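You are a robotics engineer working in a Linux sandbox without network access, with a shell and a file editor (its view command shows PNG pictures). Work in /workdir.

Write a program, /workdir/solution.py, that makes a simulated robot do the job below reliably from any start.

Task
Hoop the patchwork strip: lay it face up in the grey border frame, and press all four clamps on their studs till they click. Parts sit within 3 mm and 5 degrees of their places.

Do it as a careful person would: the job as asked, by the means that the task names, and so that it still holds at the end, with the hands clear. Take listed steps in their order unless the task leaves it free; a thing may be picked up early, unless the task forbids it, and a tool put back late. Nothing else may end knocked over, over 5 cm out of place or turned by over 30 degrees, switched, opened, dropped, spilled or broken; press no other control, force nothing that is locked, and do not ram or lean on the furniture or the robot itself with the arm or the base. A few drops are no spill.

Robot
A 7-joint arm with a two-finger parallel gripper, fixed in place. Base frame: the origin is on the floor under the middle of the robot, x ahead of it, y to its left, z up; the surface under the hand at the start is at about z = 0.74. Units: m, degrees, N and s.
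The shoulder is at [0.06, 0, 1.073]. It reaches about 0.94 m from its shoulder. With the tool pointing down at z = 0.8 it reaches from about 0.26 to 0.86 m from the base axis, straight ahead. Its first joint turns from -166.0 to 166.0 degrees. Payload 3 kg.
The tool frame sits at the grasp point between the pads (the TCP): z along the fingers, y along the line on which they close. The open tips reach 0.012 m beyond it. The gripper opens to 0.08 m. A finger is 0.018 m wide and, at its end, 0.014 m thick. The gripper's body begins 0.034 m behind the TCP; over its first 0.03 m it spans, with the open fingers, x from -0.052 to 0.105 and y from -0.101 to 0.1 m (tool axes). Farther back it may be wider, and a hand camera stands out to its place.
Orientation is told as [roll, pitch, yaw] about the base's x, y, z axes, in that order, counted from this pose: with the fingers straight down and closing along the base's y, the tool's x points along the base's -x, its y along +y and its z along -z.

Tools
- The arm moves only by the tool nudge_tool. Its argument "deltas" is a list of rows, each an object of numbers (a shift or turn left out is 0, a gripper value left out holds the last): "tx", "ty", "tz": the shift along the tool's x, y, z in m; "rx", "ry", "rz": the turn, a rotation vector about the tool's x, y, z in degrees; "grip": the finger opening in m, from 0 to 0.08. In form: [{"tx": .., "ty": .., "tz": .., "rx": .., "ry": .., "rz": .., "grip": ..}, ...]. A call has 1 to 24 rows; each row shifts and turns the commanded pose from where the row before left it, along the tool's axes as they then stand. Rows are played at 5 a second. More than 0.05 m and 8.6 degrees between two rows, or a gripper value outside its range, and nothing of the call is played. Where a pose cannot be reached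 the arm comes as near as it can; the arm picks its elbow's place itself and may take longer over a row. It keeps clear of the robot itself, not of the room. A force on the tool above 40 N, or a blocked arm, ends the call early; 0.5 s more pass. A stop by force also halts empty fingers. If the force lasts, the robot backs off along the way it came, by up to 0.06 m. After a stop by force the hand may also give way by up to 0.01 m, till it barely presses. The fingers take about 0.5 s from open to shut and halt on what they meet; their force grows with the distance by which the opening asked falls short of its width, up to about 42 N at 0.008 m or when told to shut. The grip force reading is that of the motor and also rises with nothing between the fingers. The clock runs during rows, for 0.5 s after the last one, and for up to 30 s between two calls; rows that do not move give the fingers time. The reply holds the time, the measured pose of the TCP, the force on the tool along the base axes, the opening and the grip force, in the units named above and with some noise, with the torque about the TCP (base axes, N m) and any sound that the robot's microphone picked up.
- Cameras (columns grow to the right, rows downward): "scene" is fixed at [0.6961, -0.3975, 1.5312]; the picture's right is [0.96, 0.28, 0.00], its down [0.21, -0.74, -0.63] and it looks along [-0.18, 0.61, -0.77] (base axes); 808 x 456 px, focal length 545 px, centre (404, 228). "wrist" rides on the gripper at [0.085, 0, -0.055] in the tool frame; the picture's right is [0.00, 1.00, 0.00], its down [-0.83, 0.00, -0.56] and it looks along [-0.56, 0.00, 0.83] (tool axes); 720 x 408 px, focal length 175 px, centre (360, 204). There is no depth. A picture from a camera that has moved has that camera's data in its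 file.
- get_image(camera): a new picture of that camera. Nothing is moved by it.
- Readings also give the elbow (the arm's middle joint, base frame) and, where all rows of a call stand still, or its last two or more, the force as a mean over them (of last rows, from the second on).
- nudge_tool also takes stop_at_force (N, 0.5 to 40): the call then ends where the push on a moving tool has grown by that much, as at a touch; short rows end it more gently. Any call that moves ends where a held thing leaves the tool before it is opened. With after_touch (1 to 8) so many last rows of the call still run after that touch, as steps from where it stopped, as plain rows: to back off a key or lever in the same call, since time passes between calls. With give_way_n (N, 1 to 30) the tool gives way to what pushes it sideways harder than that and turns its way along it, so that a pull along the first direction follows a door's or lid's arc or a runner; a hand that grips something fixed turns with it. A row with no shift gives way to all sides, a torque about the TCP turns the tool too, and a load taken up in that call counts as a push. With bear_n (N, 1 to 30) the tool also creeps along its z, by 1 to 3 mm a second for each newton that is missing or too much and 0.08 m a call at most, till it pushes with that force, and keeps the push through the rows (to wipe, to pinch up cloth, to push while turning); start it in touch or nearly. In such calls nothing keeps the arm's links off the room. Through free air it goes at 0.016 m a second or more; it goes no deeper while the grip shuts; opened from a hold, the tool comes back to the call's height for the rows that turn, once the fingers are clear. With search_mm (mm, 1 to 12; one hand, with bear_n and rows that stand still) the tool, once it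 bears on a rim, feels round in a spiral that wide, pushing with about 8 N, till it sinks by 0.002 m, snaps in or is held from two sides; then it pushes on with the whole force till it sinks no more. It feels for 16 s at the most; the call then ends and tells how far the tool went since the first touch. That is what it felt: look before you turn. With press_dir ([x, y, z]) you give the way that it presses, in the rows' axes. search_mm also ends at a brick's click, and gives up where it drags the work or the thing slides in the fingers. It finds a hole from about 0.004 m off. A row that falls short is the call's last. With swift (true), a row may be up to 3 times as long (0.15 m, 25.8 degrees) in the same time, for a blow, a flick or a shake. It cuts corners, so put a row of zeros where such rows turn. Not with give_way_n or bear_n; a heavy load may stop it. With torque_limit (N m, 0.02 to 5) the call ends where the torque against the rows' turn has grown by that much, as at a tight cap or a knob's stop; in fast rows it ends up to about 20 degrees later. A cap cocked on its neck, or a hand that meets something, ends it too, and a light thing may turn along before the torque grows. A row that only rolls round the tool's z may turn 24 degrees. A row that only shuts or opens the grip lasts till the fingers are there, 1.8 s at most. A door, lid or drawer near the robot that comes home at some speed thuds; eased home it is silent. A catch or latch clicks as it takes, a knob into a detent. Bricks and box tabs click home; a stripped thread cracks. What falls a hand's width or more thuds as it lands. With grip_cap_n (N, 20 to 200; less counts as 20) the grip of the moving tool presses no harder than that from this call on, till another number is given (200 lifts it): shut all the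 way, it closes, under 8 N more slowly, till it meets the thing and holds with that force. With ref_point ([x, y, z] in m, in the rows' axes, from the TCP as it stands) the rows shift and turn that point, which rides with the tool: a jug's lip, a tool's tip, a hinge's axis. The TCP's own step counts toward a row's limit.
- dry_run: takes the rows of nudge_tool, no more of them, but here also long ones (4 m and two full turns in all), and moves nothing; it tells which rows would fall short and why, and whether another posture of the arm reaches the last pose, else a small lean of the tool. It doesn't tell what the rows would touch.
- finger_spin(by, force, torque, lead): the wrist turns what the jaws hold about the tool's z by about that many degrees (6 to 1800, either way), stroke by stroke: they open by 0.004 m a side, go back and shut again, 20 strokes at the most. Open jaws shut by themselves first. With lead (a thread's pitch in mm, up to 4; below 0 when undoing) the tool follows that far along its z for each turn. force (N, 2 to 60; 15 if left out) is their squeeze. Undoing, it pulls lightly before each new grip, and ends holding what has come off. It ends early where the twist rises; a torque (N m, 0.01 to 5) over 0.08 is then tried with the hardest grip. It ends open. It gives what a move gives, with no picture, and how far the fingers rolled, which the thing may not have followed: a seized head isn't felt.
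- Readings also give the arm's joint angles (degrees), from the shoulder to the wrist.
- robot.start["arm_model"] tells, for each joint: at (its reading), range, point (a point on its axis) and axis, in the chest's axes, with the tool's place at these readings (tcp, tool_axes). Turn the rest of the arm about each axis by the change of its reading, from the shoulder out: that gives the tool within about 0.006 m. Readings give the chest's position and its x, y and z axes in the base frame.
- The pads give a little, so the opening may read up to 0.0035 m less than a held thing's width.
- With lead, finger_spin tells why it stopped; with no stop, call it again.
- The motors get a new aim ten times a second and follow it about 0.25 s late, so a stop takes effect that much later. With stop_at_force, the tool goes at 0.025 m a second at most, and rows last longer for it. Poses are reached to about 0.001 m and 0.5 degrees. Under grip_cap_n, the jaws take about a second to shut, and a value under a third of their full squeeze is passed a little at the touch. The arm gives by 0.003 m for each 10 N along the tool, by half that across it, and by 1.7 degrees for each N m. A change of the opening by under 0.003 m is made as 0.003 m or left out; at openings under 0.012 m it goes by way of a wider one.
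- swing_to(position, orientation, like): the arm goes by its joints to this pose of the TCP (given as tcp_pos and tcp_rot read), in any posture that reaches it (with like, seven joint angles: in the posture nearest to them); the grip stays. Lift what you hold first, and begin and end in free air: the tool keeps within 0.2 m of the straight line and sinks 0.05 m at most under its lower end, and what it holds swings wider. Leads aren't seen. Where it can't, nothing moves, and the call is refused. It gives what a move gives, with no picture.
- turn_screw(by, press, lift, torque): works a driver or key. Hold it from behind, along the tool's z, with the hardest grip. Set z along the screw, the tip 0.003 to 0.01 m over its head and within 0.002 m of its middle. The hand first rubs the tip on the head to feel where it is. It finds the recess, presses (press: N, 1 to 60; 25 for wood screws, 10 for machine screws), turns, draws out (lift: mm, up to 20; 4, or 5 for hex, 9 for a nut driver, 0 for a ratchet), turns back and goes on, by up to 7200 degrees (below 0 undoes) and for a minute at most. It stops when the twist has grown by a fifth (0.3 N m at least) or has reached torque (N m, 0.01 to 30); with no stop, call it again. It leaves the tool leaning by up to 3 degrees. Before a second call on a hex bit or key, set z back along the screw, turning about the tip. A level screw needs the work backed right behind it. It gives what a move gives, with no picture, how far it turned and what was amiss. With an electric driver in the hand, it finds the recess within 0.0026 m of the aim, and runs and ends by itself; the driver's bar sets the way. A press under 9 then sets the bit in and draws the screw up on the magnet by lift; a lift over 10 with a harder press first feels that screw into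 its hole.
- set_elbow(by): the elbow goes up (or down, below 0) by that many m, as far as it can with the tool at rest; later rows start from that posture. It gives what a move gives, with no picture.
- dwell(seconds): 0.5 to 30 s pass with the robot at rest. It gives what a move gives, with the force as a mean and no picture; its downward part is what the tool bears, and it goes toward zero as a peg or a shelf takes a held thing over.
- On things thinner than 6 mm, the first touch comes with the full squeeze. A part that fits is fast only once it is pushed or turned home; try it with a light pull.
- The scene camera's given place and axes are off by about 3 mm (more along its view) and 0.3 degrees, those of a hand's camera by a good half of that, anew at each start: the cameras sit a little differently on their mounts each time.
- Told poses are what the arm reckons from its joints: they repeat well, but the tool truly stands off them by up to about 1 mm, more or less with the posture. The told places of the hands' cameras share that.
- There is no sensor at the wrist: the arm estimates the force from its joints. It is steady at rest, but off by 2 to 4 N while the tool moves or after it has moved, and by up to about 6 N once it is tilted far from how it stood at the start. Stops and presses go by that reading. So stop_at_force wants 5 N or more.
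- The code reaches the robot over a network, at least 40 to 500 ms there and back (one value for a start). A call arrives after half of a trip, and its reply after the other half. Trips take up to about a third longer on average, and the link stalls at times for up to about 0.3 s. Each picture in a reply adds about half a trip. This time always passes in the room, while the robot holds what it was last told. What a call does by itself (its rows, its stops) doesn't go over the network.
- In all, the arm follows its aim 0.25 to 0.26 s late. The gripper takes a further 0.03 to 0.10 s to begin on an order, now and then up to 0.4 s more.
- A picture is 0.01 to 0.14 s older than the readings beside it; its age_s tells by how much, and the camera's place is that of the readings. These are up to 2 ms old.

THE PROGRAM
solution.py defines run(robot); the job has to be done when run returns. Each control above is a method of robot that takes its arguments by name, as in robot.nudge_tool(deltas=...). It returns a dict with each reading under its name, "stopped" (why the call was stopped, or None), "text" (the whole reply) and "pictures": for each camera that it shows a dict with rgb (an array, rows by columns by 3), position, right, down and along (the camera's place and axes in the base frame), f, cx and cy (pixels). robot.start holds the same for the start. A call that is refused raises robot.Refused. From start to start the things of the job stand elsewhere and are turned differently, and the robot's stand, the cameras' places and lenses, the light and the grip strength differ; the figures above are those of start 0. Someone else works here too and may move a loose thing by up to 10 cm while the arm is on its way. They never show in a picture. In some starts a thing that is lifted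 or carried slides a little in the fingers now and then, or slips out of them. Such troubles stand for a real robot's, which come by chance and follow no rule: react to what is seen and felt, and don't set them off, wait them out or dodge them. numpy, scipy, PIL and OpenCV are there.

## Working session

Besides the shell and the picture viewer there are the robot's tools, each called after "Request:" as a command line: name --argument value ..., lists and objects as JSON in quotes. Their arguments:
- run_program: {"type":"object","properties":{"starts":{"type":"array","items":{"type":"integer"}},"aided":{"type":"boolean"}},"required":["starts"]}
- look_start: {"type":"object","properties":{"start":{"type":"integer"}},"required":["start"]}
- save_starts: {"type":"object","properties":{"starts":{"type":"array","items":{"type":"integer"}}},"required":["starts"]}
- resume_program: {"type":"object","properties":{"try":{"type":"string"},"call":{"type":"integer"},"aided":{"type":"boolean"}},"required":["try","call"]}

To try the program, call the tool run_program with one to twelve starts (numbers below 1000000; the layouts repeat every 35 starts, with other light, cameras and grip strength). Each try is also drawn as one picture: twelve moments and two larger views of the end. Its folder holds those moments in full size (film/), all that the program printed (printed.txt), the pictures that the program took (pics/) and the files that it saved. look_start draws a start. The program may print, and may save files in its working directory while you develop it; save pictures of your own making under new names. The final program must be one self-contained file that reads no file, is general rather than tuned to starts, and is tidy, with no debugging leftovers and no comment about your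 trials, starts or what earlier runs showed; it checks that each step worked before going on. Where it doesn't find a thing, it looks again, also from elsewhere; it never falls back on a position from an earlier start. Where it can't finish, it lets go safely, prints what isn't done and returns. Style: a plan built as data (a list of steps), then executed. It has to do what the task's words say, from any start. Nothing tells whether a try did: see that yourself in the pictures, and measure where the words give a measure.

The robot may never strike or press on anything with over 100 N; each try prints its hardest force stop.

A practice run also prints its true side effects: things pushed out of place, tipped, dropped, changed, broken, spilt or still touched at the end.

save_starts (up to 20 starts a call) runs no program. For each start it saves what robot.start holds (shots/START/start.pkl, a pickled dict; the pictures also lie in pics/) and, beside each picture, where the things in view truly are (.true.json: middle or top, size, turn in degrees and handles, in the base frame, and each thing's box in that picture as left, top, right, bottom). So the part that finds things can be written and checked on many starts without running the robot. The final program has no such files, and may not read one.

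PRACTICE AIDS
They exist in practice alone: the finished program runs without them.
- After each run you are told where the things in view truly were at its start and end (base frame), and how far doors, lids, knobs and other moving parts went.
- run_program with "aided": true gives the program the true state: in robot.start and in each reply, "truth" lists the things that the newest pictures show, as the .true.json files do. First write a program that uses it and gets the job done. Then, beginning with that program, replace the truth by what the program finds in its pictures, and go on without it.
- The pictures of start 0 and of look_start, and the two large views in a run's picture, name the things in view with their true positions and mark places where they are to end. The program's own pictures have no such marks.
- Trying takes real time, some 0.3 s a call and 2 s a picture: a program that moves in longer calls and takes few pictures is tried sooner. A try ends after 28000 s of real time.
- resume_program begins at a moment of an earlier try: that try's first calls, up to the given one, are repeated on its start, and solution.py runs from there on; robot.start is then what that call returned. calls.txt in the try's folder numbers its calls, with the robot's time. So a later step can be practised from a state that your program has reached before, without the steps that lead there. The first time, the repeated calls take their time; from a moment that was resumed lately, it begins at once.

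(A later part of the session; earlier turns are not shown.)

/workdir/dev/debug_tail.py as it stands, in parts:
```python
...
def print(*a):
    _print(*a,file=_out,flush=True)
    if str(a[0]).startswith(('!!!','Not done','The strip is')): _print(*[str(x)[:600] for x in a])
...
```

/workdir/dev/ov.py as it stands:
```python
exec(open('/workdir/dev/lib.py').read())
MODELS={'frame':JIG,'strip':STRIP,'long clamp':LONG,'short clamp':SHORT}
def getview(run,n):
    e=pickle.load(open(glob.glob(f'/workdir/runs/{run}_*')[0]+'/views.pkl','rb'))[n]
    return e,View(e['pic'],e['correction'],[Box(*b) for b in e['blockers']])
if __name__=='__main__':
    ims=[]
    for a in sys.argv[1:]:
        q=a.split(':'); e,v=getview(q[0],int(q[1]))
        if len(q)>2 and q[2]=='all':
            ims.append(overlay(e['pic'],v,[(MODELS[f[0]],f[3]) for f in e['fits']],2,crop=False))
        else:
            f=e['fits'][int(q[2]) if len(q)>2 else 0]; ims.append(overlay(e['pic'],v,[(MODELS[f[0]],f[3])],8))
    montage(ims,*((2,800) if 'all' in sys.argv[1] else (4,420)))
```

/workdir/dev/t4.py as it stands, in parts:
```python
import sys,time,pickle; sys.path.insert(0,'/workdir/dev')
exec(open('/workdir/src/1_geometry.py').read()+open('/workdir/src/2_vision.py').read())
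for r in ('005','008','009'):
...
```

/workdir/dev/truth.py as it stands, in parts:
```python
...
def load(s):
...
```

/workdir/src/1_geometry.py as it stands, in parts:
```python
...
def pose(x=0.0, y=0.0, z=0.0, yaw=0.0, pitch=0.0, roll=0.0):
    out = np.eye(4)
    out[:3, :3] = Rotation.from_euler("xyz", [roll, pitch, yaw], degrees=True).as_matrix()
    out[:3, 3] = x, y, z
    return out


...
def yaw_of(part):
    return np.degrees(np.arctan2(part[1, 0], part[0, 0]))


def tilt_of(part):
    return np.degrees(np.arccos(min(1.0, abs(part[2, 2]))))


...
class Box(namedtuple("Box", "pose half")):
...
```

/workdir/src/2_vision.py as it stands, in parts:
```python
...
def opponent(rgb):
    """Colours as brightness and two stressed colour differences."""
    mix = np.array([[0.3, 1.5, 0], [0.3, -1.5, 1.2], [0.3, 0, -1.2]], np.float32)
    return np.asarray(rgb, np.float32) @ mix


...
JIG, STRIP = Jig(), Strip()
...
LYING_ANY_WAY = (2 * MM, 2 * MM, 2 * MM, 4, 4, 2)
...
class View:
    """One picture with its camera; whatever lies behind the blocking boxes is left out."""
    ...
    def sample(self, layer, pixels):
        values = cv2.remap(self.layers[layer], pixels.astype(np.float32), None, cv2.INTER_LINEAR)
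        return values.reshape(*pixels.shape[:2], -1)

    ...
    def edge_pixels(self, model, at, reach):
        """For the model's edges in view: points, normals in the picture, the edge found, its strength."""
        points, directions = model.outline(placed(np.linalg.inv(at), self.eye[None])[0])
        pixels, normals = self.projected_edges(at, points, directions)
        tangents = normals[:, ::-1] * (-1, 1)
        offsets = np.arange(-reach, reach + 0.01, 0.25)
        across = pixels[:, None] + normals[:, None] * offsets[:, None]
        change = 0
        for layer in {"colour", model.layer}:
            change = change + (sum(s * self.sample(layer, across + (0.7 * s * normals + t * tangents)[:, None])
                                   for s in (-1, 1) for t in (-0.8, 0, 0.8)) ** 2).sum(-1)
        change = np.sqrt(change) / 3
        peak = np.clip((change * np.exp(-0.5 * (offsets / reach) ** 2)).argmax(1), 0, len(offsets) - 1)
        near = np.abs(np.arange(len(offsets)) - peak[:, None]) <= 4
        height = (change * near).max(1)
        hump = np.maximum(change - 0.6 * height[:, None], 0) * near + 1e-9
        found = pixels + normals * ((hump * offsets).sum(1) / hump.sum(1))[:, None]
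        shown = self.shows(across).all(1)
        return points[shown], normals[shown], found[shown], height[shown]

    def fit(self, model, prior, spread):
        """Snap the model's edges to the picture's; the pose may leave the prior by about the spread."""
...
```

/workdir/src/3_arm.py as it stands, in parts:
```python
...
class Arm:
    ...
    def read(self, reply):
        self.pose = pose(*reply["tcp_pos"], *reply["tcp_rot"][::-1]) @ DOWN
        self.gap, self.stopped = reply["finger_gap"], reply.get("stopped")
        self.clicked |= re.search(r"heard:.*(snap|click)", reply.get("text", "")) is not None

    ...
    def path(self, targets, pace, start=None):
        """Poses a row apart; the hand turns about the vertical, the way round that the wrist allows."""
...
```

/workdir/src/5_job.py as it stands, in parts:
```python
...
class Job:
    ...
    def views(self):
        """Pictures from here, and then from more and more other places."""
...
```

```bash
cd /workdir; for r in runs/011_*; do echo $r; grep errors $r/log.txt; grep INSPECT $r/log.txt | grep strip | head -5;  grep INSPECT $r/log.txt | grep -v strip | head -6; grep -E 'stopped in' $r/log.txt | cut -c1-330; done; grep -B1 -A12 -m1 'lay/lower' runs/011_start19/log.txt | cut -c1-200
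```

```text
runs/011_start1
   errors [ 1.4 -0.6 -0.2] [ 0.5 -5.6  0. ]
   INSPECT strip [0.01, 0.39, 0.72, 0.02, -0.08, -0.01]
   INSPECT strip [0.03, -0.14, 0.69, 0.14, -0.14, -0.03]
   INSPECT strip [-0.02, 0.01, 0.66, 0.0, -0.09, 0.01]
   INSPECT strip [0.16, -0.13, 0.7, -0.03, -0.09, 0.09]
   INSPECT strip [-0.08, -0.04, 0.7, -0.01, -0.05, 0.1]
   INSPECT long clamp [0.51, -0.37, 0.69, 0.69, 0.05, -0.07]
   INSPECT long clamp [0.36, 0.33, 0.47, 0.14, -0.19, 0.21]
   INSPECT short clamp [-0.84, -0.57, 3.28, -0.55, -0.99, 1.61]
   INSPECT short clamp [-0.73, -0.42, 1.78, 0.46, -1.55, 1.66]
107.0 lay/smooth/follow n15  [0.6158, 0.2891, 0.7703] [0.0, 0.0, 89.6] e3.1/0.5 F[1.1, 0.0, -1.4] g0.0/0.0 stopped in row 14: the force on the tool passed its limit at 40 N (the readings are from after the stop); the commanded pose is now the measured one
346.0 set_aside/travel/move/follow n12  [0.6261, 0.2603, 0.7977] [-5.6, -19.7, 85.9] e135.6/4.7 F[-0.4, 1.1, -0.6] g0.0/35.3 stopped in row 7: the held thing left the tool; the commanded pose is now the measured one
!!!!! 346.0 the arm was stopped: stopped in row 7: the held thing left the tool; the commanded pose is now the measured one
press on the near long clamp: the arm was stopped: stopped in row 7: the held thing left the tool; the commanded pose is now the measured one
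runs/011_start11
   errors [ 2.7 -0.6 -2.8] [ 2.6 -1.9  0. ]
   INSPECT strip [-0.82, 0.02, 1.5, 0.05, 1.18, 0.34]
   INSPECT strip [-0.62, -0.04, 0.0, -0.05, 0.0, -0.04]
   INSPECT long clamp [-0.24, -0.46, -0.18, 1.26, 0.03, -0.02]
   INSPECT long clamp [-0.14, 0.52, -0.25, 0.23, 0.29, -0.03]
   INSPECT short clamp [-0.5, -0.53, 1.36, -0.55, -2.22, -0.59]
   INSPECT short clamp [0.06, -0.17, 1.93, -0.54, -0.83, -0.22]
   INSPECT short clamp [-0.23, 0.08, 1.08, 0.39, -1.62, -0.15]
172.3 clamp/set_on_studs/feel_for_fit n6 [12, 4] [0.2203, -0.646, 0.7746] [-0.2, 0.6, -45.5] e6.3/0.4 F[0.3, -0.2, 1.3] g0.0209/47.0 the tool went since the first touch: [-0.0001, 0.0013, -0.0063] | stopped in row 6: it sank and bears again, or is held from two sides; the commanded pose is now the meas
runs/011_start19
   errors [ 1.1  0.2 -3.8] [ 1.9 -0.5  0. ]
   INSPECT strip [0.49, 0.75, 1.17, -0.16, -0.18, -0.03]
   INSPECT strip [0.2, -0.11, 1.02, -0.09, -0.28, 0.0]
   INSPECT strip [0.13, -0.15, 1.23, -0.07, -0.3, 0.02]
   INSPECT strip [0.15, -0.03, 1.16, -0.03, -0.28, 0.09]
   INSPECT strip [0.19, -0.46, 1.21, -0.17, -0.18, 0.04]
68.8 smooth/touch_with_fingertips/lower/follow n14 [5] [0.6151, 0.3384, 0.7707] [-0.1, 0.2, 89.5] e4.5/0.4 F[-0.3, -1.2, -0.9] g0.0/0.0 stopped in row 11: the force on the tool passed its limit at 40 N (the readings are from after the stop); the commanded pose is now the measured one
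runs/011_start22
   errors [ 0.8 -0.4  0.9] [-2.2  3.   0. ]
   INSPECT strip [-0.22, -2.01, 1.49, -3.32, 0.28, 0.52]
   INSPECT strip [-0.39, -0.39, -0.01, -0.09, 0.25, -0.13]
   INSPECT long clamp [0.19, -0.48, -0.46, 0.29, 0.39, -0.17]
   INSPECT long clamp [0.18, 0.47, -0.22, -0.38, 0.3, -0.3]
   INSPECT short clamp [-0.37, -0.28, 1.12, -0.09, -0.78, -0.52]
   INSPECT short clamp [-0.15, 0.09, 2.49, 0.49, -1.25, 0.39]
   INSPECT short clamp [-0.29, 0.03, 1.26, 0.76, -1.35, -0.17]
178.2 clamp/set_on_studs/feel_for_fit n6 [12, 4] [0.6137, 0.0731, 0.7741] [-1.9, 0.0, -0.4] e7.2/0.5 F[0.5, -0.3, 2.2] g0.0212/42.3 the tool went since the first touch: [-0.0001, -0.0021, -0.0068] | stopped in row 6: it sank and bears again, or is held from two sides; the commanded pose is now the mea
219.5 clamp/set_on_studs/feel_for_fit n6 [12, 4] [0.6137, -0.0999, 0.7771] [-0.3, 0.2, 0.1] e3.9/0.9 F[0.0, -1.0, 0.3] g0.021/41.8 the tool went since the first touch: [0.0015, 0.0004, 0.0028] | heard: pop, pop | stopped in row 6: it sank and bears again, or is held from two sides; the commanded pose
runs/011_start4
   errors [1.3 1.  0.7] [-11.5   5.7   0. ]
   INSPECT strip [0.69, -0.06, 0.28, 0.15, 0.07, -0.05]
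   INSPECT long clamp [0.46, -0.53, 0.66, 0.49, 0.03, -0.12]
   INSPECT long clamp [0.49, 0.18, 0.68, 0.31, 0.02, 0.21]
   INSPECT short clamp [0.73, -0.54, 1.42, 0.55, -1.05, 0.11]
   INSPECT short clamp [0.36, -0.04, 1.01, 1.21, 0.3, -1.31]
75.2 clamp/set_on_studs/feel_for_fit n6 [12, 4] [0.6463, 0.3385, 0.7744] [0.1, 0.0, 90.0] e6.1/0.7 F[1.7, -1.8, 1.1] g0.0211/40.6 the tool went since the first touch: [-0.0023, 0.0002, -0.0002] | stopped in row 6: it sank and bears again, or is held from two sides; the commanded pose is now the meas
182.5 clamp/set_on_studs/feel_for_fit n6 [12, 4] [0.6127, 0.4245, 0.7732] [-2.3, 0.0, 180.0] e8.1/0.3 F[0.0, -0.6, 0.1] g0.0211/39.8 the tool went since the first touch: [-0.0057, -0.0014, -0.0068] | stopped in row 6: it sank and bears again, or is held from two sides; the commanded pose is now the mea
259.2 clamp/set_on_studs/feel_for_fit n6 [12, 4] [0.6128, 0.2497, 0.774] [-2.5, 1.2, -179.7] e6.7/0.5 F[-1.8, -1.4, 2.7] g0.0211/40.0 the tool went since the first touch: [-0.0002, 0.0001, -0.0068] | stopped in row 6: it sank and bears again, or is held from two sides; the commanded pose is now the meas
runs/011_start7
   errors [-0.3  0.8 -0. ] [-6.4 12.7  0. ]
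   INSPECT strip [0.27, -0.26, 0.16, -0.08, -0.11, -0.14]
   INSPECT long clamp [0.11, -0.31, 0.07, 1.37, 0.07, -0.04]
   INSPECT long clamp [0.28, 0.49, 0.42, 0.19, -0.04, 0.1]
   INSPECT short clamp [-0.78, -0.54, 2.91, -0.75, 0.63, -0.22]
   INSPECT short clamp [-0.5, -0.32, 1.27, -0.3, -0.12, -0.04]
   INSPECT short clamp [-0.78, -0.44, 1.88, 1.4, -0.74, 0.13]
74.7 clamp/set_on_studs/feel_for_fit n6 [12, 4] [0.6484, 0.1746, 0.7779] [0.3, 0.1, 89.6] e1.8/0.9 F[-1.4, 2.0, 3.0] g0.0211/49.8 the tool went since the first touch: [0.0001, 0.001, 0.004] | stopped in row 6: the force on the tool passed its limit at 40 N (the readings are from after the stop); the
26.7 bring/line_up/move/follow n4  [0.6136, 0.3366, 0.7821] [-0.1, 0.1, 89.7] e1.0/0.2 F[-1.3, 0.1, 1.2] g0.0543/11.1 
29.5 lay/lower/follow n12 [5] [0.6135, 0.3369, 0.7708] [-0.1, 0.0, 89.7] e5.3/0.1 F[-0.3, 0.4, 0.4] g0.0543/11.7 TOUCH11
30.7 lay/release/grip n2 [200] [0.6134, 0.3369, 0.7709] [-0.1, 0.0, 89.7] e0.6/0.1 F[-0.5, 0.1, -0.4] g0.0632/0.1 
32.8 release/rise/move/follow n7  [0.6133, 0.3366, 0.8155] [-0.1, 0.0, 89.7] e0.5/0.1 F[0.1, 0.9, -0.4] g0.0632/0.0 
34.1 inspect/travel/move/follow n3  [0.6141, 0.3377, 0.8213] [-0.1, 0.0, 89.7] e0.9/0.1 F[-1.3, -0.1, 0.1] g0.0632/0.2 
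   pic7 lay/inspect strip (613.9,336.8,757.9) y-90.2 t0.2 sup 1.00 moved [0.7, 0.5, 1.1, -0.2, -0.2, -0.0]
   pic7 lay/inspect/measure_frame frame (613.1,337.3,758.2) y-90.2 t0.1 sup 0.83 moved [-0.3, -0.2, 0.2, -0.1, 0.0, -0.0]
   INSPECT strip [0.49, 0.75, 1.17, -0.16, -0.18, -0.03]
38.2 lay/smooth/touch_with_fingertips/grip n2 [20] [0.614, 0.3377, 0.8212] [-0.1, 0.0, 89.7] e0.9/0.1 F[-1.1, -0.2, 0.2] g0.0/30.4 
39.5 touch_with_fingertips/travel/move/follow n3  [0.6143, 0.337, 0.7916] [-0.1, 0.0, 89.7] e0.5/0.1 F[-0.4, 0.3, 0.6] g0.0/30.3 
42.4 smooth/touch_with_fingertips/lower/follow n14 [5] [0.6147, 0.3369, 0.7705] [-0.1, 0.0, 89.7] e4.2/0.1 F[0.0, 1.5, 1.5] g0.0/30.6 TOUCH11
46.1 lay/smooth/follow n15  [0.6137, 0.3381, 0.7703] [-0.1, 0.1, 89.7] e2.5/0.2 F[-1.0, 0.8, 5.2] g0.0/30.0 
47.8 smooth/rise/move/follow n5  [0.6138, 0.3375, 0.7929] [0.0, 0.2, 89.7] e0.7/0.2 F[0.7, -0.2, -0.3] g0.0/30.3 
49.1 inspect/travel/move/follow n3  [0.6142, 0.3373, 0.8216] [0.0, 0.2, 89.6] e1.1/0.3 F[0.0, 0.1, 0.4] g0.0/30.8 
```

```bash
cd /workdir; sed -i "s#glob.glob(f'/workdir/runs/{run}_\*')\[0\]#'/workdir/runs/'+run.replace('.','_start')#" dev/ov.py; grep -E 'find_jig frame' runs/011_start19/log.txt; for s in 1 4 7 22; do grep -B3 -E '^!!!.*short clamp is not' runs/011_start$s/log.txt | grep -E 'pic[0-9]+ [a-z].*sup' | cut -c1-150 | head -4; done; python dev/ov.py 011.19:2 011.19:3 011.1:2 011.1:3; cp dev/a.png dev/b.png
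```

```text
   pic2 find_jig frame (614.4,336.8,753.9) y-90.1 t0.2 sup 0.91 moved [-0.2, 3.9, -4.1, -0.2, 0.1, -0.1]
   pic3 find_jig frame (613.5,338.1,754.4) y-90.2 t0.2 sup 0.84 moved [-2.0, 3.0, -3.6, -0.2, -0.1, 0.1]
   pic52 clamp/bring/pick/measure_held short clamp (769.0,72.0,783.5) y131.8 t2.1 sup 0.55 moved [-1.5, -0.4, -2.4, 0.7, 0.2, 0.3]
   pic52 clamp/bring/pick/measure_held short clamp (769.2,72.0,783.3) y132.3 t2.0 sup 0.58 moved [-1.7, -0.5, -2.5, 1.1, 0.1, 0.8]
   pic54 clamp/bring/pick/measure_held short clamp (770.6,71.7,784.3) y131.4 t1.7 sup 0.55 moved [-0.9, -0.2, -0.7, -0.3, -2.0, 0.2]
   pic54 clamp/bring/pick/measure_held short clamp (770.8,71.8,784.3) y132.0 t1.8 sup 0.56 moved [-0.9, -0.4, -0.7, -0.8, -2.1, 0.7]
   pic25 clamp/bring/line_up/measure_held short clamp (614.7,249.5,784.9) y179.3 t1.2 sup 0.63 moved [-0.9, 0.8, -0.0, -0.3, 0.9, -0.2]
   pic25 clamp/bring/line_up/measure_held short clamp (614.7,249.4,784.9) y179.4 t1.4 sup 0.63 moved [-0.9, 0.8, 0.0, -0.7, 0.9, -0.1]
   pic21 clamp/bring/line_up/measure_held short clamp (612.2,274.2,784.9) y1.1 t1.4 sup 0.60 moved [0.1, -0.3, 0.2, -0.5, -1.2, 0.2]
   pic21 clamp/bring/line_up/measure_held short clamp (612.1,274.2,785.0) y1.0 t1.8 sup 0.59 moved [-0.0, -0.3, 0.2, -1.3, -1.2, 0.1]
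```

View /workdir/dev/b.png

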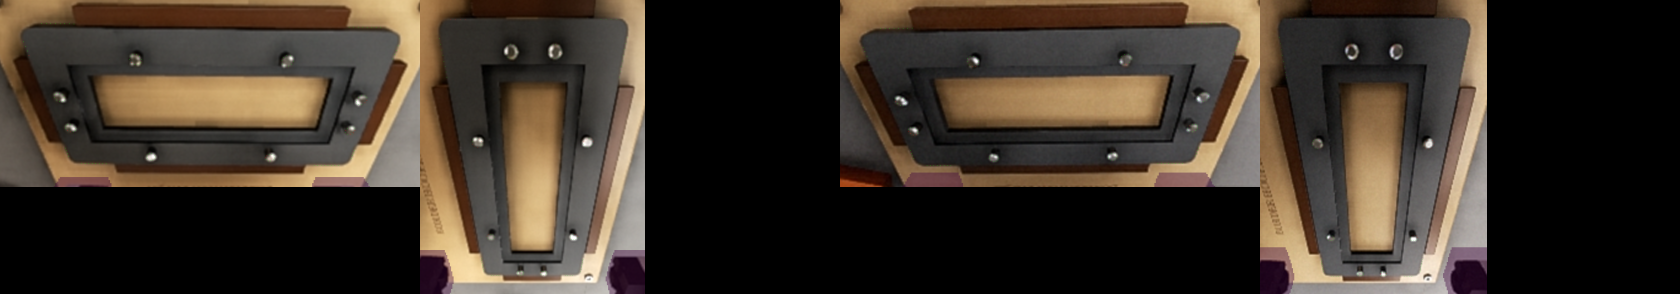

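```bash
cd /workdir; cat > dev/bias.py <<'EOF'
__name__='x'; exec(open('/workdir/dev/ov.py').read())
import os
def evaluate(runs,verbose=True):
  allr={}
  for r in runs:
    L=pickle.load(open(r+'/views.pkl','rb')); res={}; dz=None
    wz=[e['correction'] for e in L if np.ndim(e['correction']) and e['pic']['f']<300 and np.any(e['correction'])][0][2]
    for e in L:
        if not e['fits']: continue
        nm,prior,spread,P,sup=e['fits'][0]; m=MODELS[nm]
        if 'find_jig' in e['who']: z,key=.758-wz,'frame'
        elif 'inspect' in e['who']: z,key=(.7565 if m is STRIP else .765),nm[:5]+'S'
        elif 'measure' in e['who'] and sup>.45: z,key=(.7665 if m is STRIP else .747),nm[:5]+'T'
        elif 'line_up' in e['who']: z,key=P[2,3],nm[:5]+'H'
        else: continue
        if abs(P[2,3]-z)>.0035 or len(res.get(key,[]))>=3 or (key=='stripS' and tilt_of(P)>.6): continue
        v=View(e['pic'],e['correction'],[Box(*b) for b in e['blockers']])
        f=v.fit(m,P if key[-1]=='H' else pose(*P[:2,3],z,yaw_of(P)),spread if key[-1]=='H' else LYING_ANY_WAY)
        res.setdefault(key,[]).append(((f.pose[2,3]-z)*1e3,tilt_of(f.pose),f.support))
    ref=res['stripT'][0][0]
    print(os.path.basename(r)[4:],f'ref {ref:.1f} |',' '.join(f'{k} {np.mean(x,0)[0]-ref:.1f}/{np.max(x,0)[1]:.1f}/{np.min(x,0)[2]:.2f}' for k,x in sorted(res.items()) if k!='stripT'))
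if __file__.endswith('bias.py'): evaluate(sorted(sum([glob.glob('/workdir/runs/'+a+'_*') for a in sys.argv[1:]],[])))
EOF
python dev/bias.py 010 011
cp src/2_vision.py /tmp/v.bak
python - <<'EOF'
p='/workdir/src/2_vision.py'; s=open(p).read()
s=s.replace('for layer in {"colour", model.layer}:','for layer in ["colour"]:')
open(p,'w').write(s)
EOF
echo colour only; python dev/bias.py 010 011
python - <<'EOF'
p='/workdir/src/2_vision.py'; s=open(p).read()
s=s.replace('for layer in ["colour"]:','for layer in ["light"]:').replace('''                "soft":''','''                "light": opponent(rgb ** 2.2),
                "soft":''').replace("change = np.sqrt(change) / 3","change = np.sqrt(change) / 3 * 1.5")
open(p,'w').write(s)
EOF
echo linear; python dev/bias.py 010 011
```

```text
start0 ref -0.0 | frame 0.1/0.3/0.84 long H 0.0/1.1/0.89 long S 0.0/0.7/0.99 long T 0.1/1.0/0.94 shortH 0.0/0.6/0.86 shortS 1.6/1.1/0.77 shortT 0.1/0.7/0.62 stripH 0.0/0.2/1.00 stripS 0.2/0.2/1.00
start1 ref 0.9 | frame -0.9/0.3/0.84 long H -1.0/1.6/0.96 long S -0.1/0.7/0.85 long T -0.6/1.3/0.95 shortH -0.9/1.2/0.55 shortS 1.8/1.7/0.65 shortT -0.8/2.4/0.49 stripH -0.9/0.2/1.00 stripS -0.0/0.2/1.00
start11 ref 0.2 | frame -0.2/0.2/0.70 long H -0.1/1.6/1.00 long S -0.4/1.2/0.98 long T -0.6/1.2/0.92 shortH -0.2/1.6/0.84 shortS 1.3/2.3/0.83 shortT -0.7/1.1/0.68 stripH -0.2/0.0/1.00 stripS -0.1/0.1/1.00
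start19 ref 1.2 | frame -1.3/0.6/0.84 stripH -1.2/0.1/1.00 stripS 0.1/0.3/1.00
start22 ref -0.1 | frame 0.0/0.2/0.80 long H 0.0/0.6/0.99 long S -0.2/0.5/0.99 long T -0.2/0.7/1.00 shortH -0.0/1.5/0.70 shortS 1.7/1.5/0.77 shortT -0.4/0.7/0.56 stripH 0.1/0.3/1.00 stripS -0.0/0.3/1.00
start4 ref 0.3 | frame -0.3/0.2/0.84 long H -0.3/0.9/0.94 long S 0.4/0.4/0.89 long T -0.0/1.6/0.91 shortH -0.4/1.3/0.63 shortS 1.0/1.3/0.61 shortT -1.0/1.7/0.58 stripH -0.3/0.0/1.00 stripS 0.0/0.2/1.00
start7 ref 0.3 | frame -0.2/0.4/0.82 long H -0.3/1.0/0.89 long S 0.1/1.3/0.99 long T -0.1/0.4/0.99 shortH -0.2/1.5/0.57 shortS 1.9/1.5/0.68 shortT 0.0/1.5/0.69 stripH -0.3/0.1/1.00 stripS -0.1/0.1/1.00
colour only
start0 ref -0.0 | frame 0.1/0.3/0.84 long H 0.2/1.1/0.99 long S 0.3/0.4/0.96 long T 0.0/1.4/0.95 shortH 0.6/0.5/0.93 shortS 0.4/0.8/0.96 shortT -0.5/1.0/0.95 stripH 0.0/0.2/1.00 stripS 0.2/0.2/1.00
start1 ref 0.9 | frame -0.9/0.3/0.84 long H -0.4/1.3/0.87 long S 0.7/0.8/0.85 long T -0.4/0.4/0.95 shortH -0.2/0.6/0.85 shortS 0.0/1.0/0.92 shortT -2.1/0.5/0.88 stripH -0.9/0.2/1.00 stripS -0.0/0.2/1.00
start11 ref 0.2 | frame -0.2/0.2/0.70 long H -0.9/0.5/1.00 long S -0.2/0.6/0.96 long T -0.7/0.9/0.98 shortH -0.4/2.1/0.98 shortS -0.1/0.9/0.99 shortT -1.3/0.6/1.00 stripH -0.2/0.0/1.00 stripS -0.1/0.1/1.00
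start19 ref 1.2 | frame -1.3/0.6/0.84 stripH -1.2/0.1/1.00 stripS 0.1/0.3/1.00
start22 ref -0.1 | frame 0.0/0.2/0.80 long H -0.4/0.7/1.00 long S 0.1/0.2/0.95 long T -0.2/0.8/1.00 shortH 0.6/1.2/0.96 shortS 0.2/0.6/0.95 shortT -0.8/0.6/1.00 stripH 0.1/0.3/1.00 stripS -0.0/0.3/1.00
start4 ref 0.3 | frame -0.3/0.2/0.84 long H -1.1/1.7/0.89 long S 0.4/0.7/0.93 long T -0.1/0.8/0.98 shortH 0.7/1.2/0.97 shortS -0.1/0.6/0.98 shortT -1.6/1.1/0.94 stripH -0.3/0.0/1.00 stripS 0.0/0.2/1.00
start7 ref 0.3 | frame -0.2/0.4/0.82 long H -0.5/0.8/0.89 long S 0.6/0.8/0.96 long T 0.1/0.5/1.00 shortH 0.4/1.4/0.93 shortS 0.5/1.0/0.96 shortT -1.1/0.8/0.89 stripH -0.3/0.1/1.00 stripS -0.1/0.1/1.00
linear
start0 ref 0.1 | frame 0.0/0.3/0.75 long H 0.4/0.8/0.96 long S -0.5/0.8/0.98 long T -0.7/2.0/0.95 shortH 0.8/0.7/0.74 shortS 0.3/0.9/0.83 shortT -0.0/0.7/0.85 stripH -0.1/0.2/1.00 stripS 0.2/0.2/1.00
start1 ref 0.4 | frame -0.2/0.3/0.72 long H 0.4/1.4/0.88 long S -0.4/0.7/0.92 long T -0.9/0.6/0.90 shortH 0.4/1.1/0.31 shortS -0.2/0.7/0.87 shortT -0.6/0.9/0.83 stripH -0.7/0.3/1.00 stripS 0.0/0.1/1.00
start11 ref 0.2 | frame -0.1/0.1/0.63 long H -0.9/0.8/1.00 long S -1.2/0.8/0.98 long T -1.6/1.2/0.93 shortH 0.1/2.9/0.66 shortS -0.5/1.3/0.87 shortT -0.6/0.8/0.84 stripH -0.3/0.0/1.00 stripS -0.2/0.1/1.00
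start19 ref 0.4 | frame -0.3/0.5/0.73 stripH -0.9/0.1/1.00 stripS 0.1/0.2/1.00
start22 ref 0.1 | frame -0.0/0.1/0.77 long H -0.4/0.6/1.00 long S -0.7/0.7/1.00 long T -0.9/1.5/1.00 shortH 0.4/1.1/0.59 shortS 0.0/1.0/0.86 shortT -0.4/1.1/0.91 stripH -0.1/0.3/1.00 stripS -0.0/0.3/1.00
start4 ref 0.2 | frame -0.1/0.3/0.72 long H -0.1/1.0/0.91 long S -0.5/1.0/0.93 long T -0.6/1.9/0.82 shortH 1.1/1.2/0.57 shortS -0.7/0.2/0.85 shortT -1.5/0.8/0.89 stripH -0.3/0.1/1.00 stripS 0.0/0.2/1.00
start7 ref 0.2 | frame -0.1/0.4/0.71 long H -0.1/1.1/0.88 long S -0.2/0.8/0.97 long T -0.6/1.0/0.98 shortH 0.9/1.5/0.28 shortS 0.3/0.6/0.83 shortT -0.6/1.7/0.78 stripH -0.2/0.1/1.00 stripS -0.0/0.1/1.00
```

```bash
cd /workdir; python - <<'EOF'
p='/workdir/src/2_vision.py'; s=open(p).read()
a=s.index("        change = 0\n"); b=s.index("        found = pixels + normals")
s=s[:a]+'''        change, sharp = [np.linalg.norm(sum(s * self.sample(layer, across + (0.7 * s * normals + t * tangents)[:, None])
                                            for s in (-1, 1) for t in (-0.8, 0, 0.8)), axis=-1) / 3
                         for layer in ("colour", "light")]
        peak = (change * np.exp(-0.5 * (offsets / reach) ** 2)).argmax(1)
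        near = np.abs(np.arange(len(offsets)) - peak[:, None]) <= 4
        height = (change * near).max(1)
        # A blurred edge lies truly only in linear light.
        hump = np.maximum(sharp - 0.6 * (sharp * near).max(1, keepdims=True), 0) * near + 1e-9 * near
'''+s[b:]
open(p,'w').write(s)
EOF
python dev/bias.py 010 011; sed -i 's/offsets = np.arange(-reach, reach + 0.01, 0.25)/offsets = np.arange(-reach - 0.5, reach + 0.51, 0.25)/' src/2_vision.py
echo; grep -B6 -A6 '^74.7' runs/011_start7/log.txt | cut -c1-260;  echo; grep -B7 -A5 '^219.5' runs/011_start22/log.txt | cut -c1-260; echo;  grep -B5 -A2 '^75.2' runs/011_start4/log.txt | cut -c1-260; grep -B5 -A1 '^182.5' runs/011_start4/log.txt | cut -c1-260
```

```text
start0 ref 0.1 | frame 0.0/0.3/0.85 long H 0.4/1.1/0.97 long S -0.5/0.8/0.96 long T -0.7/2.0/0.95 shortH 0.8/0.6/0.94 shortS 0.1/0.8/0.93 shortT -0.3/0.7/0.95 stripH -0.1/0.2/1.00 stripS 0.2/0.2/1.00
start1 ref 0.4 | frame -0.1/0.3/0.81 long H 0.6/1.5/0.89 long S -0.2/0.3/0.92 long T -0.9/0.5/0.98 shortH 0.0/1.4/0.88 shortS -0.3/0.7/0.99 shortT -0.7/0.8/0.93 stripH -0.7/0.2/1.00 stripS 0.0/0.1/1.00
start11 ref 0.2 | frame -0.1/0.1/0.66 long H -0.9/0.8/1.00 long S -1.1/1.0/0.97 long T -1.6/1.2/0.95 shortH -0.3/2.3/0.97 shortS -0.4/1.0/0.98 shortT -1.0/0.9/1.00 stripH -0.3/0.0/1.00 stripS -0.2/0.1/1.00
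start19 ref 0.4 | frame -0.3/0.4/0.81 stripH -0.9/0.1/1.00 stripS 0.1/0.2/1.00
start22 ref 0.1 | frame -0.0/0.1/0.79 long H -0.3/0.5/1.00 long S -0.7/0.6/0.96 long T -0.9/1.3/1.00 shortH 0.6/1.1/0.91 shortS -0.1/0.9/0.96 shortT -0.8/1.1/1.00 stripH -0.1/0.3/1.00 stripS 0.0/0.3/1.00
start4 ref 0.2 | frame -0.1/0.3/0.80 long H -0.1/1.1/0.89 long S -0.4/1.2/0.96 long T -0.6/1.9/0.98 shortH 1.1/1.3/0.98 shortS -0.5/0.4/0.97 shortT -1.2/0.7/0.94 stripH -0.3/0.1/1.00 stripS 0.0/0.2/1.00
start7 ref 0.2 | frame -0.0/0.4/0.80 long H 0.0/1.3/0.89 long S -0.2/1.0/0.98 long T -0.6/0.7/1.00 shortH 0.7/1.5/0.93 shortS 0.2/1.0/0.93 shortT -0.7/1.3/0.89 stripH -0.2/0.1/1.00 stripS -0.0/0.1/1.00

   pic9 clamp/bring/pick/measure_held long clamp (511.0,79.9,785.4) y-107.8 t1.2 sup 1.00 moved [-0.6, -0.1, 0.7, 0.0, 1.1, -0.2]
56.2 line_up/travel/move/follow n7  [0.6477, 0.1737, 0.7922] [-0.2, 1.1, 90.3] e0.7/0.2 F[0.4, 0.6, -1.2] g0.0211/49.8 
   pic10 clamp/bring/line_up/measure_held long clamp (647.4,187.5,785.6) y-89.7 t0.3 sup 0.97 moved [0.6, -0.2, 0.3, 0.0, -0.3, 0.2]
   pic10 clamp/bring/line_up/measure_frame frame (613.5,187.7,758.3) y-90.0 t0.1 sup 0.72 moved [-0.3, 0.8, 0.3, -0.1, -0.1, -0.1]
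58.6 bring/line_up/move/follow n4  [0.6483, 0.1741, 0.7832] [-0.1, 0.9, 90.0] e0.7/0.2 F[0.4, 1.1, -0.2] g0.0211/50.1 
60.7 clamp/set_on_studs/lower/follow n13 [6] [0.6481, 0.1744, 0.7795] [0.0, 1.0, 90.0] e9.7/0.1 F[0.0, 1.1, -0.3] g0.0211/49.9 TOUCH6
74.7 clamp/set_on_studs/feel_for_fit n6 [12, 4] [0.6484, 0.1746, 0.7779] [0.3, 0.1, 89.6] e1.8/0.9 F[-1.4, 2.0, 3.0] g0.0211/49.8 the tool went since the first touch: [0.0001, 0.001, 0.004] | stopped in row 6: the force on the tool passed its limit at 40 N (th
76.3 set_on_studs/rise/move/follow n4  [0.6476, 0.1746, 0.7862] [0.3, -0.1, 89.8] e1.9/0.3 F[-0.1, 0.6, -2.9] g0.0211/49.9 
77.7 set_on_studs/rise/move/follow n3  [0.6475, 0.1744, 0.7871] [0.3, -0.1, 89.8] e1.2/0.3 F[-0.1, 0.5, -2.7] g0.0211/49.7 
79.2 line_up/travel/move/follow n3  [0.6476, 0.1735, 0.7909] [-0.3, 0.8, 90.3] e1.0/0.5 F[0.1, -0.1, -2.5] g0.0211/49.6 
   pic11 clamp/set_on_studs/line_up/measure_held long clamp (647.1,187.6,783.6) y-89.6 t0.1 sup 1.00 moved [-0.3, -0.2, -0.8, -0.3, -0.2, 0.2]
   pic11 clamp/set_on_studs/line_up/measure_frame frame (612.2,187.7,758.4) y-89.9 t0.1 sup 0.85 moved [-0.3, -0.5, 0.4, -0.1, -0.1, 0.0]
81.6 set_on_studs/line_up/move/follow n4  [0.6463, 0.1733, 0.784] [-0.3, 0.8, 90.3] e1.0/0.4 F[0.0, 0.5, -2.7] g0.0211/49.9 

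206.5 pick/rise/move/follow n6  [0.7447, -0.1877, 0.7928] [-0.1, -0.2, 43.0] e0.4/0.3 F[-1.2, -0.3, 0.3] g0.021/41.9 
   pic33 clamp/bring/pick/measure_held short clamp (745.0,-187.3,784.3) y43.3 t0.5 sup 0.70 moved [1.0, 0.1, -0.4, -0.1, 0.4, 0.3]
209.1 line_up/travel/move/follow n8  [0.6119, -0.1009, 0.7926] [0.0, -0.5, -0.5] e1.0/0.3 F[0.1, -2.2, 1.1] g0.021/42.1 
   pic34 clamp/bring/line_up/measure_held short clamp (612.9,-101.4,783.5) y-0.4 t1.4 sup 0.70 moved [0.5, -0.5, -0.5, 0.7, -1.5, -0.2]
   pic34 clamp/bring/line_up/measure_frame frame (612.9,-13.9,758.0) y-90.4 t0.0 sup 0.88 moved [0.4, 0.5, 0.0, 0.0, 0.0, -0.2]
211.0 bring/line_up/move/follow n4  [0.6114, -0.1003, 0.786] [-0.4, 0.5, -0.5] e0.1/0.3 F[-0.9, -1.7, 0.8] g0.021/41.9 
213.3 clamp/set_on_studs/lower/follow n13 [6] [0.6125, -0.1007, 0.7802] [-0.4, 0.6, -0.5] e8.2/0.3 F[-0.8, -0.6, 0.7] g0.021/42.1 TOUCH8
219.5 clamp/set_on_studs/feel_for_fit n6 [12, 4] [0.6137, -0.0999, 0.7771] [-0.3, 0.2, 0.1] e3.9/0.9 F[0.0, -1.0, 0.3] g0.021/41.8 the tool went since the first touch: [0.0015, 0.0004, 0.0028] | heard: pop, pop | stopped in row 6: it sank and bears again, or i
222.8 set_on_studs/press/lower/follow n24 [28] [0.6137, -0.1003, 0.774] [-0.3, 0.2, 0.1] e26.9/0.0 F[-1.3, 0.3, 3.7] g0.021/41.6 TOUCH13
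224.1 clamp/set_on_studs/release/grip n2 [200] [0.6138, -0.1004, 0.7733] [-0.4, 0.2, 0.1] e0.9/0.1 F[-0.6, 0.8, 0.5] g0.03/0.0 
226.1 release/rise/move/follow n7  [0.6144, -0.1, 0.8189] [-0.4, 0.2, 0.1] e0.7/0.1 F[0.3, 2.2, -2.0] g0.03/0.0 
227.4 inspect/travel/move/follow n3  [0.6132, -0.1009, 0.8294] [-0.3, 0.2, -0.4] e1.1/0.4 F[0.5, -0.1, -0.2] g0.03/0.1 
   pic35 clamp/inspect short clamp (613.1,-100.7,767.5) y0.8 t1.3 sup 0.77 moved [0.8, 0.2, 2.4, 0.5, -1.2, 1.2]

58.9 line_up/travel/move/follow n11  [0.6494, 0.336, 0.7929] [0.6, 1.0, 89.6] e1.0/0.3 F[0.0, -2.1, -0.6] g0.0211/39.9 
   pic11 clamp/bring/line_up/measure_held long clamp (649.5,335.1,785.3) y-90.4 t0.6 sup 0.97 moved [0.9, 0.1, 0.3, 0.1, -0.4, -0.2]
   pic11 clamp/bring/line_up/measure_frame frame (614.1,337.1,758.0) y-89.9 t0.1 sup 0.69 moved [-0.4, 0.4, 0.0, 0.0, 0.1, 0.2]
61.3 bring/line_up/move/follow n4  [0.6489, 0.3379, 0.7849] [0.6, 0.5, 90.1] e0.5/0.1 F[0.9, -1.1, 0.5] g0.0211/39.6 
63.5 clamp/set_on_studs/lower/follow n13 [6] [0.6485, 0.338, 0.7801] [0.7, 0.6, 90.1] e9.4/0.2 F[0.3, -0.5, 0.9] g0.0211/40.1 TOUCH7
75.2 clamp/set_on_studs/feel_for_fit n6 [12, 4] [0.6463, 0.3385, 0.7744] [0.1, 0.0, 90.0] e6.1/0.7 F[1.7, -1.8, 1.1] g0.0211/40.6 the tool went since the first touch: [-0.0023, 0.0002, -0.0002] | stopped in row 6: it sank and bears again, or is held from two s
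78.5 set_on_studs/press/lower/follow n24 [28] [0.6468, 0.3381, 0.773] [0.0, 0.0, 90.0] e28.6/0.1 F[-1.8, -3.8, 6.0] g0.0211/39.8 heard: snap | TOUCH13
80.4 clamp/set_on_studs/release/grip n2 [200] [0.6467, 0.338, 0.773] [0.0, 0.0, 90.0] e0.6/0.1 F[0.7, 0.2, 1.1] g0.03/0.1 
166.7 line_up/travel/move/follow n8  [0.6178, 0.4249, 0.793] [-1.8, -0.1, 180.0] e1.4/0.4 F[-1.0, -1.9, 0.3] g0.0215/40.0 
   pic21 clamp/bring/line_up/measure_held short clamp (615.2,425.0,784.4) y180.0 t0.3 sup 0.74 moved [-0.3, 0.5, 0.4, 0.6, -0.0, -0.1]
   pic21 clamp/bring/line_up/measure_frame frame (614.1,337.3,758.2) y-90.2 t0.0 sup 0.73 moved [-0.6, 0.5, 0.2, -0.0, -0.0, -0.1]
168.9 bring/line_up/move/follow n4  [0.6177, 0.4252, 0.7857] [-2.3, -0.2, 179.9] e1.3/0.4 F[-0.1, -1.5, 0.8] g0.0215/40.0 
171.5 clamp/set_on_studs/lower/follow n13 [6] [0.6183, 0.425, 0.7801] [-2.3, -0.2, 179.9] e8.4/0.4 F[-0.5, -0.5, 1.1] g0.0211/39.7 TOUCH9
182.5 clamp/set_on_studs/feel_for_fit n6 [12, 4] [0.6127, 0.4245, 0.7732] [-2.3, 0.0, 180.0] e8.1/0.3 F[0.0, -0.6, 0.1] g0.0211/39.8 the tool went since the first touch: [-0.0057, -0.0014, -0.0068] | stopped in row 6: it sank and bears again, or is held from t
185.8 set_on_studs/press/lower/follow n24 [28] [0.6133, 0.4241, 0.7722] [-2.2, 0.1, 179.9] e29.0/0.2 F[-1.9, -1.4, 4.8] g0.0211/40.3 heard: snap | TOUCH12
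```

```bash
cd /workdir; awk '/^===== press on the near long/,/^===== press on the left/' runs/011_start1/log.txt | grep -v 'search' | cut -c1-175 | head -42; echo; grep -B8 'no free spot' runs/011_start1/log.txt | cut -c1-175 | head -9; echo; awk '/^===== press on the near long/,/^===== press on the left/' runs/011_start22/log.txt | cut -c1-175 | head -32
```

```text
===== press on the near long clamp
   grasp c8.4 room2.5 off-6 z11.6 lean-20 sl0 w22/34 stretch 0.710
315.0 approach/travel/move/follow n7  [0.8274, 0.2771, 0.8176] [-0.2, -20.2, 82.4] e0.3/0.3 F[-0.7, 0.0, -0.3] g0.0301/0.0 
316.1 clamp/approach/grip n2 [200] [0.8274, 0.2771, 0.8175] [-0.1, -20.3, 82.4] e0.4/0.3 F[-0.8, -0.7, -0.7] g0.034/0.0 
   pic38 approach/measure/examine/judged long clamp (828.2,287.0,747.2) y81.7 t0.1 sup 0.96 moved [0.2, 0.5, 0.2, 0.0, 0.1, 0.0]
   pic38 approach/measure/examine/judged long clamp (831.3,308.1,747.4) y81.6 t0.1 sup 0.55 moved [-4.9, 0.3, 0.4, 0.0, 0.1, 0.2]
   grasp c8.4 room2.7 off-6 z11.6 lean-20 sl0 w22/34 stretch 0.709
318.2 approach/travel/move/follow n3  [0.8274, 0.2771, 0.8176] [-0.3, -19.8, 82.0] e0.8/0.3 F[-1.3, -0.1, -0.9] g0.034/0.1 
323.1 bring/pick/lower/follow n22 [8] [0.8284, 0.2772, 0.7678] [-0.9, -19.9, 82.1] e5.0/0.8 F[-0.9, -0.3, -1.0] g0.034/0.1 TOUCH21
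325.1 bring/pick/lower/follow n7 [8] [0.83, 0.2773, 0.7678] [-1.3, -20.0, 82.2] e5.7/1.2 F[-0.9, -0.3, -1.0] g0.034/0.2 TOUCH7
!!!!! 325.1 the fingers met something on the way to the long clamp
press on the near long clamp: the fingers met something on the way to the long clamp
327.1 recover/rise/move/follow n7  [0.8292, 0.2775, 0.8073] [-1.3, -20.0, 82.2] e2.5/1.2 F[-0.2, -0.2, -2.1] g0.034/0.1 
328.4 recover/rise/move/follow n3  [0.8271, 0.2782, 0.8078] [-0.8, -19.8, 82.0] e1.2/0.8 F[-0.3, 0.3, -2.0] g0.034/0.2 
   grasp c8.4 room2.7 off-6 z11.6 lean-20 sl0 w22/34 stretch 0.709
330.0 approach/travel/move/follow n3  [0.8273, 0.277, 0.8179] [-0.1, -20.2, 82.3] e0.5/0.6 F[1.3, 0.2, -1.5] g0.034/0.0 
   pic39 approach/measure/examine/judged long clamp (859.6,230.4,747.2) y77.5 t0.3 sup 0.95 moved [0.9, 0.4, -0.0, -0.3, 0.1, -1.3]
   pic39 approach/measure/examine/judged long clamp (863.8,249.7,747.3) y-102.5 t0.3 sup 0.57 moved [5.6, -0.9, 0.1, 0.3, -0.0, -1.3]
   grasp c8.0 room5.5 off0 z9.3 lean-20 sl-6 w22/34 stretch 0.706
332.2 approach/travel/move/follow n4  [0.8582, 0.2271, 0.8153] [-6.6, -19.9, 77.8] e1.0/0.3 F[0.5, -0.7, -2.4] g0.034/0.0 
   pic40 approach/measure/examine/judged long clamp (859.4,230.6,747.6) y-102.4 t0.1 sup 0.95 moved [2.3, 0.5, 0.3, 0.0, -0.1, 0.3]
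   pic40 approach/measure/examine/judged long clamp (854.4,207.9,747.9) y77.7 t0.2 sup 0.51 moved [4.2, -0.5, 0.7, -0.0, -0.2, 0.3]
   grasp c8.0 room5.5 off0 z9.3 lean-20 sl-6 w22/34 stretch 0.707
334.2 approach/travel/move/follow n3  [0.8582, 0.2272, 0.8154] [-6.6, -19.9, 77.8] e1.2/0.5 F[0.5, -0.7, -2.4] g0.034/0.1 
339.1 bring/pick/lower/follow n21 [8] [0.8581, 0.2274, 0.7602] [-6.6, -19.9, 77.8] e1.2/0.4 F[0.4, -0.2, 0.0] g0.034/0.3 
340.3 clamp/bring/pick/grip n2 [200] [0.8581, 0.2273, 0.7602] [-6.1, -19.7, 77.6] e1.2/0.2 F[-0.2, 0.0, 0.1] g0.0212/45.4 
342.2 pick/rise/move/follow n6  [0.858, 0.2274, 0.7976] [-6.1, -19.7, 77.6] e1.5/0.2 F[-0.4, -1.7, -3.8] g0.0212/45.0 
343.5 pick/rise/move/follow n3  [0.8584, 0.2274, 0.7982] [-6.1, -19.7, 77.6] e1.3/0.2 F[-0.7, -1.6, -3.4] g0.0212/44.9 
   pic41 clamp/bring/pick/measure_held long clamp (860.7,231.6,785.1) y-103.0 t1.4 sup 0.93 moved [-1.2, -0.2, -0.6, -4.3, 0.2, 1.5]
346.0 set_aside/travel/move/follow n12  [0.6261, 0.2603, 0.7977] [-5.6, -19.7, 85.9] e135.6/4.7 F[-0.4, 1.1, -0.6] g0.0/35.3 stopped in row 7: the held thing left the tool; th
!!!!! 346.0 the arm was stopped: stopped in row 7: the held thing left the tool; the commanded pose is now the measured one
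press on the near long clamp: the arm was stopped: stopped in row 7: the held thing left the tool; the commanded pose is now the measured one
348.0 recover/rise/move/follow n7  [0.6257, 0.2603, 0.8378] [-5.5, -19.7, 85.9] e0.4/0.1 F[0.0, -0.7, -1.1] g0.0/34.9 
   grasp c0.0 room5.9 off0 z3.0 lean0 sl0 w22/34 stretch 0.540
349.9 approach/travel/move/follow n6  [0.6271, 0.2649, 0.8481] [-1.1, -0.1, 85.7] e0.7/0.2 F[1.2, 0.7, -1.0] g0.0/34.9 
351.2 clamp/approach/grip n2 [200] [0.6271, 0.2649, 0.8481] [-1.1, -0.1, 85.7] e0.7/0.2 F[1.2, 0.7, -1.0] g0.034/0.0 
   pic42 approach/measure/examine/judged long clamp (682.3,226.5,784.3) y-85.8 t0.2 sup 0.34 moved [-0.5, -2.9, -0.3, 0.2, -0.1, 1.0]
   pic42 approach/measure/examine/judged long clamp (680.0,249.9,784.7) y94.7 t0.2 sup 0.43 moved [-0.9, 3.2, 0.1, -0.1, -0.1, -0.9]
   pic42 approach/measure/examine/judged long clamp (708.0,258.2,744.6) y100.5 t21.9 sup 0.60 moved [3.7, 1.0, 2.0, 1.6, 3.5, -0.5]
   pic42 approach/measure/examine/judged long clamp (710.6,258.9,742.1) y98.9 t27.9 sup 0.82 moved [3.8, 1.2, 4.5, -16.5, -3.2, 0.2]
   pic42 approach/measure/examine/judged long clamp (700.1,253.4,755.3) y-85.5 t4.0 sup 0.91 moved [0.9, -3.2, 3.6, -2.7, -1.3, -0.9]
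   pic42 approach/measure/examine/judged long clamp (700.0,253.3,755.5) y94.4 t3.9 sup 0.91 moved [-1.1, 2.6, 2.6, 2.6, 1.3, -0.7]

   pic66 approach/measure/examine/judged short clamp (611.1,201.4,769.1) y1.7 t3.0 sup 0.67 moved [1.2, -0.3, 0.1, -2.8, 12.8, -2.5]
   grasp c0.0 room5.8 off0 z3.0 lean0 sl0 w22/34 stretch 0.499
546.8 approach/travel/move/follow n3  [0.6111, 0.2015, 0.8323] [2.9, -1.4, 1.7] e0.7/0.1 F[0.2, -1.9, -1.7] g0.034/0.3 
551.9 bring/pick/lower/follow n22 [8] [0.6117, 0.2008, 0.7768] [2.9, -1.4, 1.7] e0.7/0.1 F[1.6, -0.7, 0.1] g0.034/0.0 
553.1 clamp/bring/pick/grip n2 [200] [0.6117, 0.2008, 0.777] [2.9, -1.4, 1.7] e0.7/0.1 F[1.6, -0.5, 0.4] g0.0211/45.5 
554.6 pick/rise/move/follow n4  [0.6117, 0.2009, 0.7944] [2.9, -1.4, 1.7] e0.7/0.1 F[1.4, -0.5, -0.9] g0.0211/45.0 
   pic67 clamp/bring/pick/measure_held short clamp (613.3,201.3,783.0) y-177.6 t3.1 sup 0.56 moved [-2.0, 0.2, -3.3, 0.1, -2.9, 0.5]
   pic67 clamp/bring/pick/measure_held short clamp (614.9,201.3,791.7) y-177.6 t28.0 sup 0.93 moved [-3.9, -0.2, 5.3, 3.4, -29.5, 0.0]
!!!!! 554.6 there is no free spot for the short clamp

===== press on the near long clamp
!!!!! 84.5 the long clamp is out of reach
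press on the near long clamp: the long clamp is out of reach
   pic13 search strip 
   pic13 search long clamp 0.82(913.9,73.8,747.0) y-66.7 t0.0
   pic13 search short clamp 0.93(746.9,-188.1,747.0) y-137.3 t0.0 0.50(734.8,-188.6,747.0) y-46.3 t0.0 0.50(743.6,-200.9,747.0) y129.8 t0.0
!!!!! 84.5 the long clamp is out of reach
press on the near long clamp: the long clamp is out of reach
   pic14 search strip 
   pic14 search long clamp 0.82(913.8,73.9,747.0) y-66.5 t0.0
   pic14 search short clamp 0.92(747.0,-188.2,747.0) y-137.2 t0.0 0.50(734.8,-188.5,747.0) y133.7 t0.0 0.50(743.6,-200.9,747.0) y130.1 t0.0
   grasp c21.5 room4.2 off-52 z10.9 lean30 sl-11 w22/34 stretch 0.711
89.3 approach/travel/move/follow n9  [0.8892, 0.1252, 0.8155] [-10.5, 29.8, 113.5] e1.2/0.6 F[0.0, -1.0, -0.8] g0.03/0.0 
90.5 approach/travel/move/follow n3  [0.8892, 0.1252, 0.8156] [-10.9, 30.2, 113.3] e1.2/0.4 F[0.5, -0.5, -1.0] g0.03/0.0 
91.6 clamp/approach/grip n2 [200] [0.8885, 0.1252, 0.8162] [-10.9, 30.2, 113.3] e0.8/0.4 F[0.4, -1.1, -0.7] g0.034/0.0 
   pic15 search long clamp 0.95(910.3,74.7,747.0) y114.1 t0.0 0.62(897.4,104.3,747.0) y113.2 t0.0 0.57(928.0,34.7,747.0) y-66.1 t0.0
   pic15 approach/measure/examine/judged long clamp (910.1,73.9,747.1) y113.8 t0.0 sup 1.00 moved [-0.7, 0.6, 0.1, 0.0, 0.0, -0.3]
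   pic15 approach/measure/examine/judged long clamp (900.6,95.3,747.0) y113.9 t0.0 sup 0.59 moved [-9.6, 0.6, -0.0, 0.0, 0.0, 0.7]
   grasp c19.5 room3.9 off52 z9.5 lean20 sl-11 w22/34 stretch 0.709
93.8 approach/travel/move/follow n4  [0.8855, 0.124, 0.8156] [-11.0, 19.9, 113.7] e0.3/0.2 F[2.0, 1.4, 1.3] g0.034/0.1 
98.9 bring/pick/lower/follow n22 [8] [0.8854, 0.1238, 0.7601] [-11.0, 19.9, 113.7] e0.7/0.2 F[-0.2, 0.1, 1.2] g0.034/0.2 
100.1 clamp/bring/pick/grip n2 [200] [0.886, 0.124, 0.7619] [-11.0, 19.9, 113.7] e1.4/0.2 F[-0.6, 0.4, 3.9] g0.021/42.1 
102.2 pick/rise/move/follow n7  [0.8863, 0.1238, 0.8009] [-11.0, 19.9, 113.7] e1.1/0.2 F[-0.1, 0.4, -0.7] g0.0208/42.1 
   pic16 clamp/bring/pick/measure_held long clamp (914.0,74.3,786.5) y116.5 t8.5 sup 0.98 moved [-1.1, 0.9, -0.3, 1.8, -0.6, -1.0]
105.5 set_aside/travel/move/follow n10  [0.6141, 0.2667, 0.7998] [-2.1, 20.3, 134.9] e1.6/0.4 F[0.4, -0.2, -2.0] g0.0208/42.5 
106.7 set_aside/travel/move/follow n3  [0.6141, 0.2667, 0.7996] [-2.1, 20.3, 134.9] e1.5/0.4 F[0.2, -0.2, -2.0] g0.0208/42.3 
110.6 bring/set_aside/lower/follow n17 [6] [0.6134, 0.2669, 0.7618] [-2.1, 20.3, 134.9] e3.6/0.4 F[-0.2, 0.4, -0.2] g0.0208/41.9 TOUCH16
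111.8 bring/set_aside/release/grip n2 [200] [0.6134, 0.2669, 0.7618] [-2.1, 20.3, 134.9] e0.3/0.4 F[-0.3, 0.3, -0.5] g0.0298/0.0 
113.9 release/rise/move/follow n7  [0.6135, 0.2664, 0.8064] [-2.1, 20.3, 134.9] e0.6/0.4 F[0.0, -0.1, 1.2] g0.0298/0.0 
   grasp c0.0 room6.0 off0 z3.0 lean0 sl0 w22/34 stretch 0.558
116.0 approach/travel/move/follow n7  [0.6539, 0.2263, 0.8098] [-0.4, -0.4, 134.5] e0.7/0.6 F[0.1, -0.2, 1.3] g0.0298/0.1 
117.3 clamp/bring/approach/grip n2 [200] [0.6539, 0.2264, 0.8098] [-0.4, -0.4, 134.5] e0.7/0.6 F[0.1, -0.2, 1.3] g0.0338/0.0 
```

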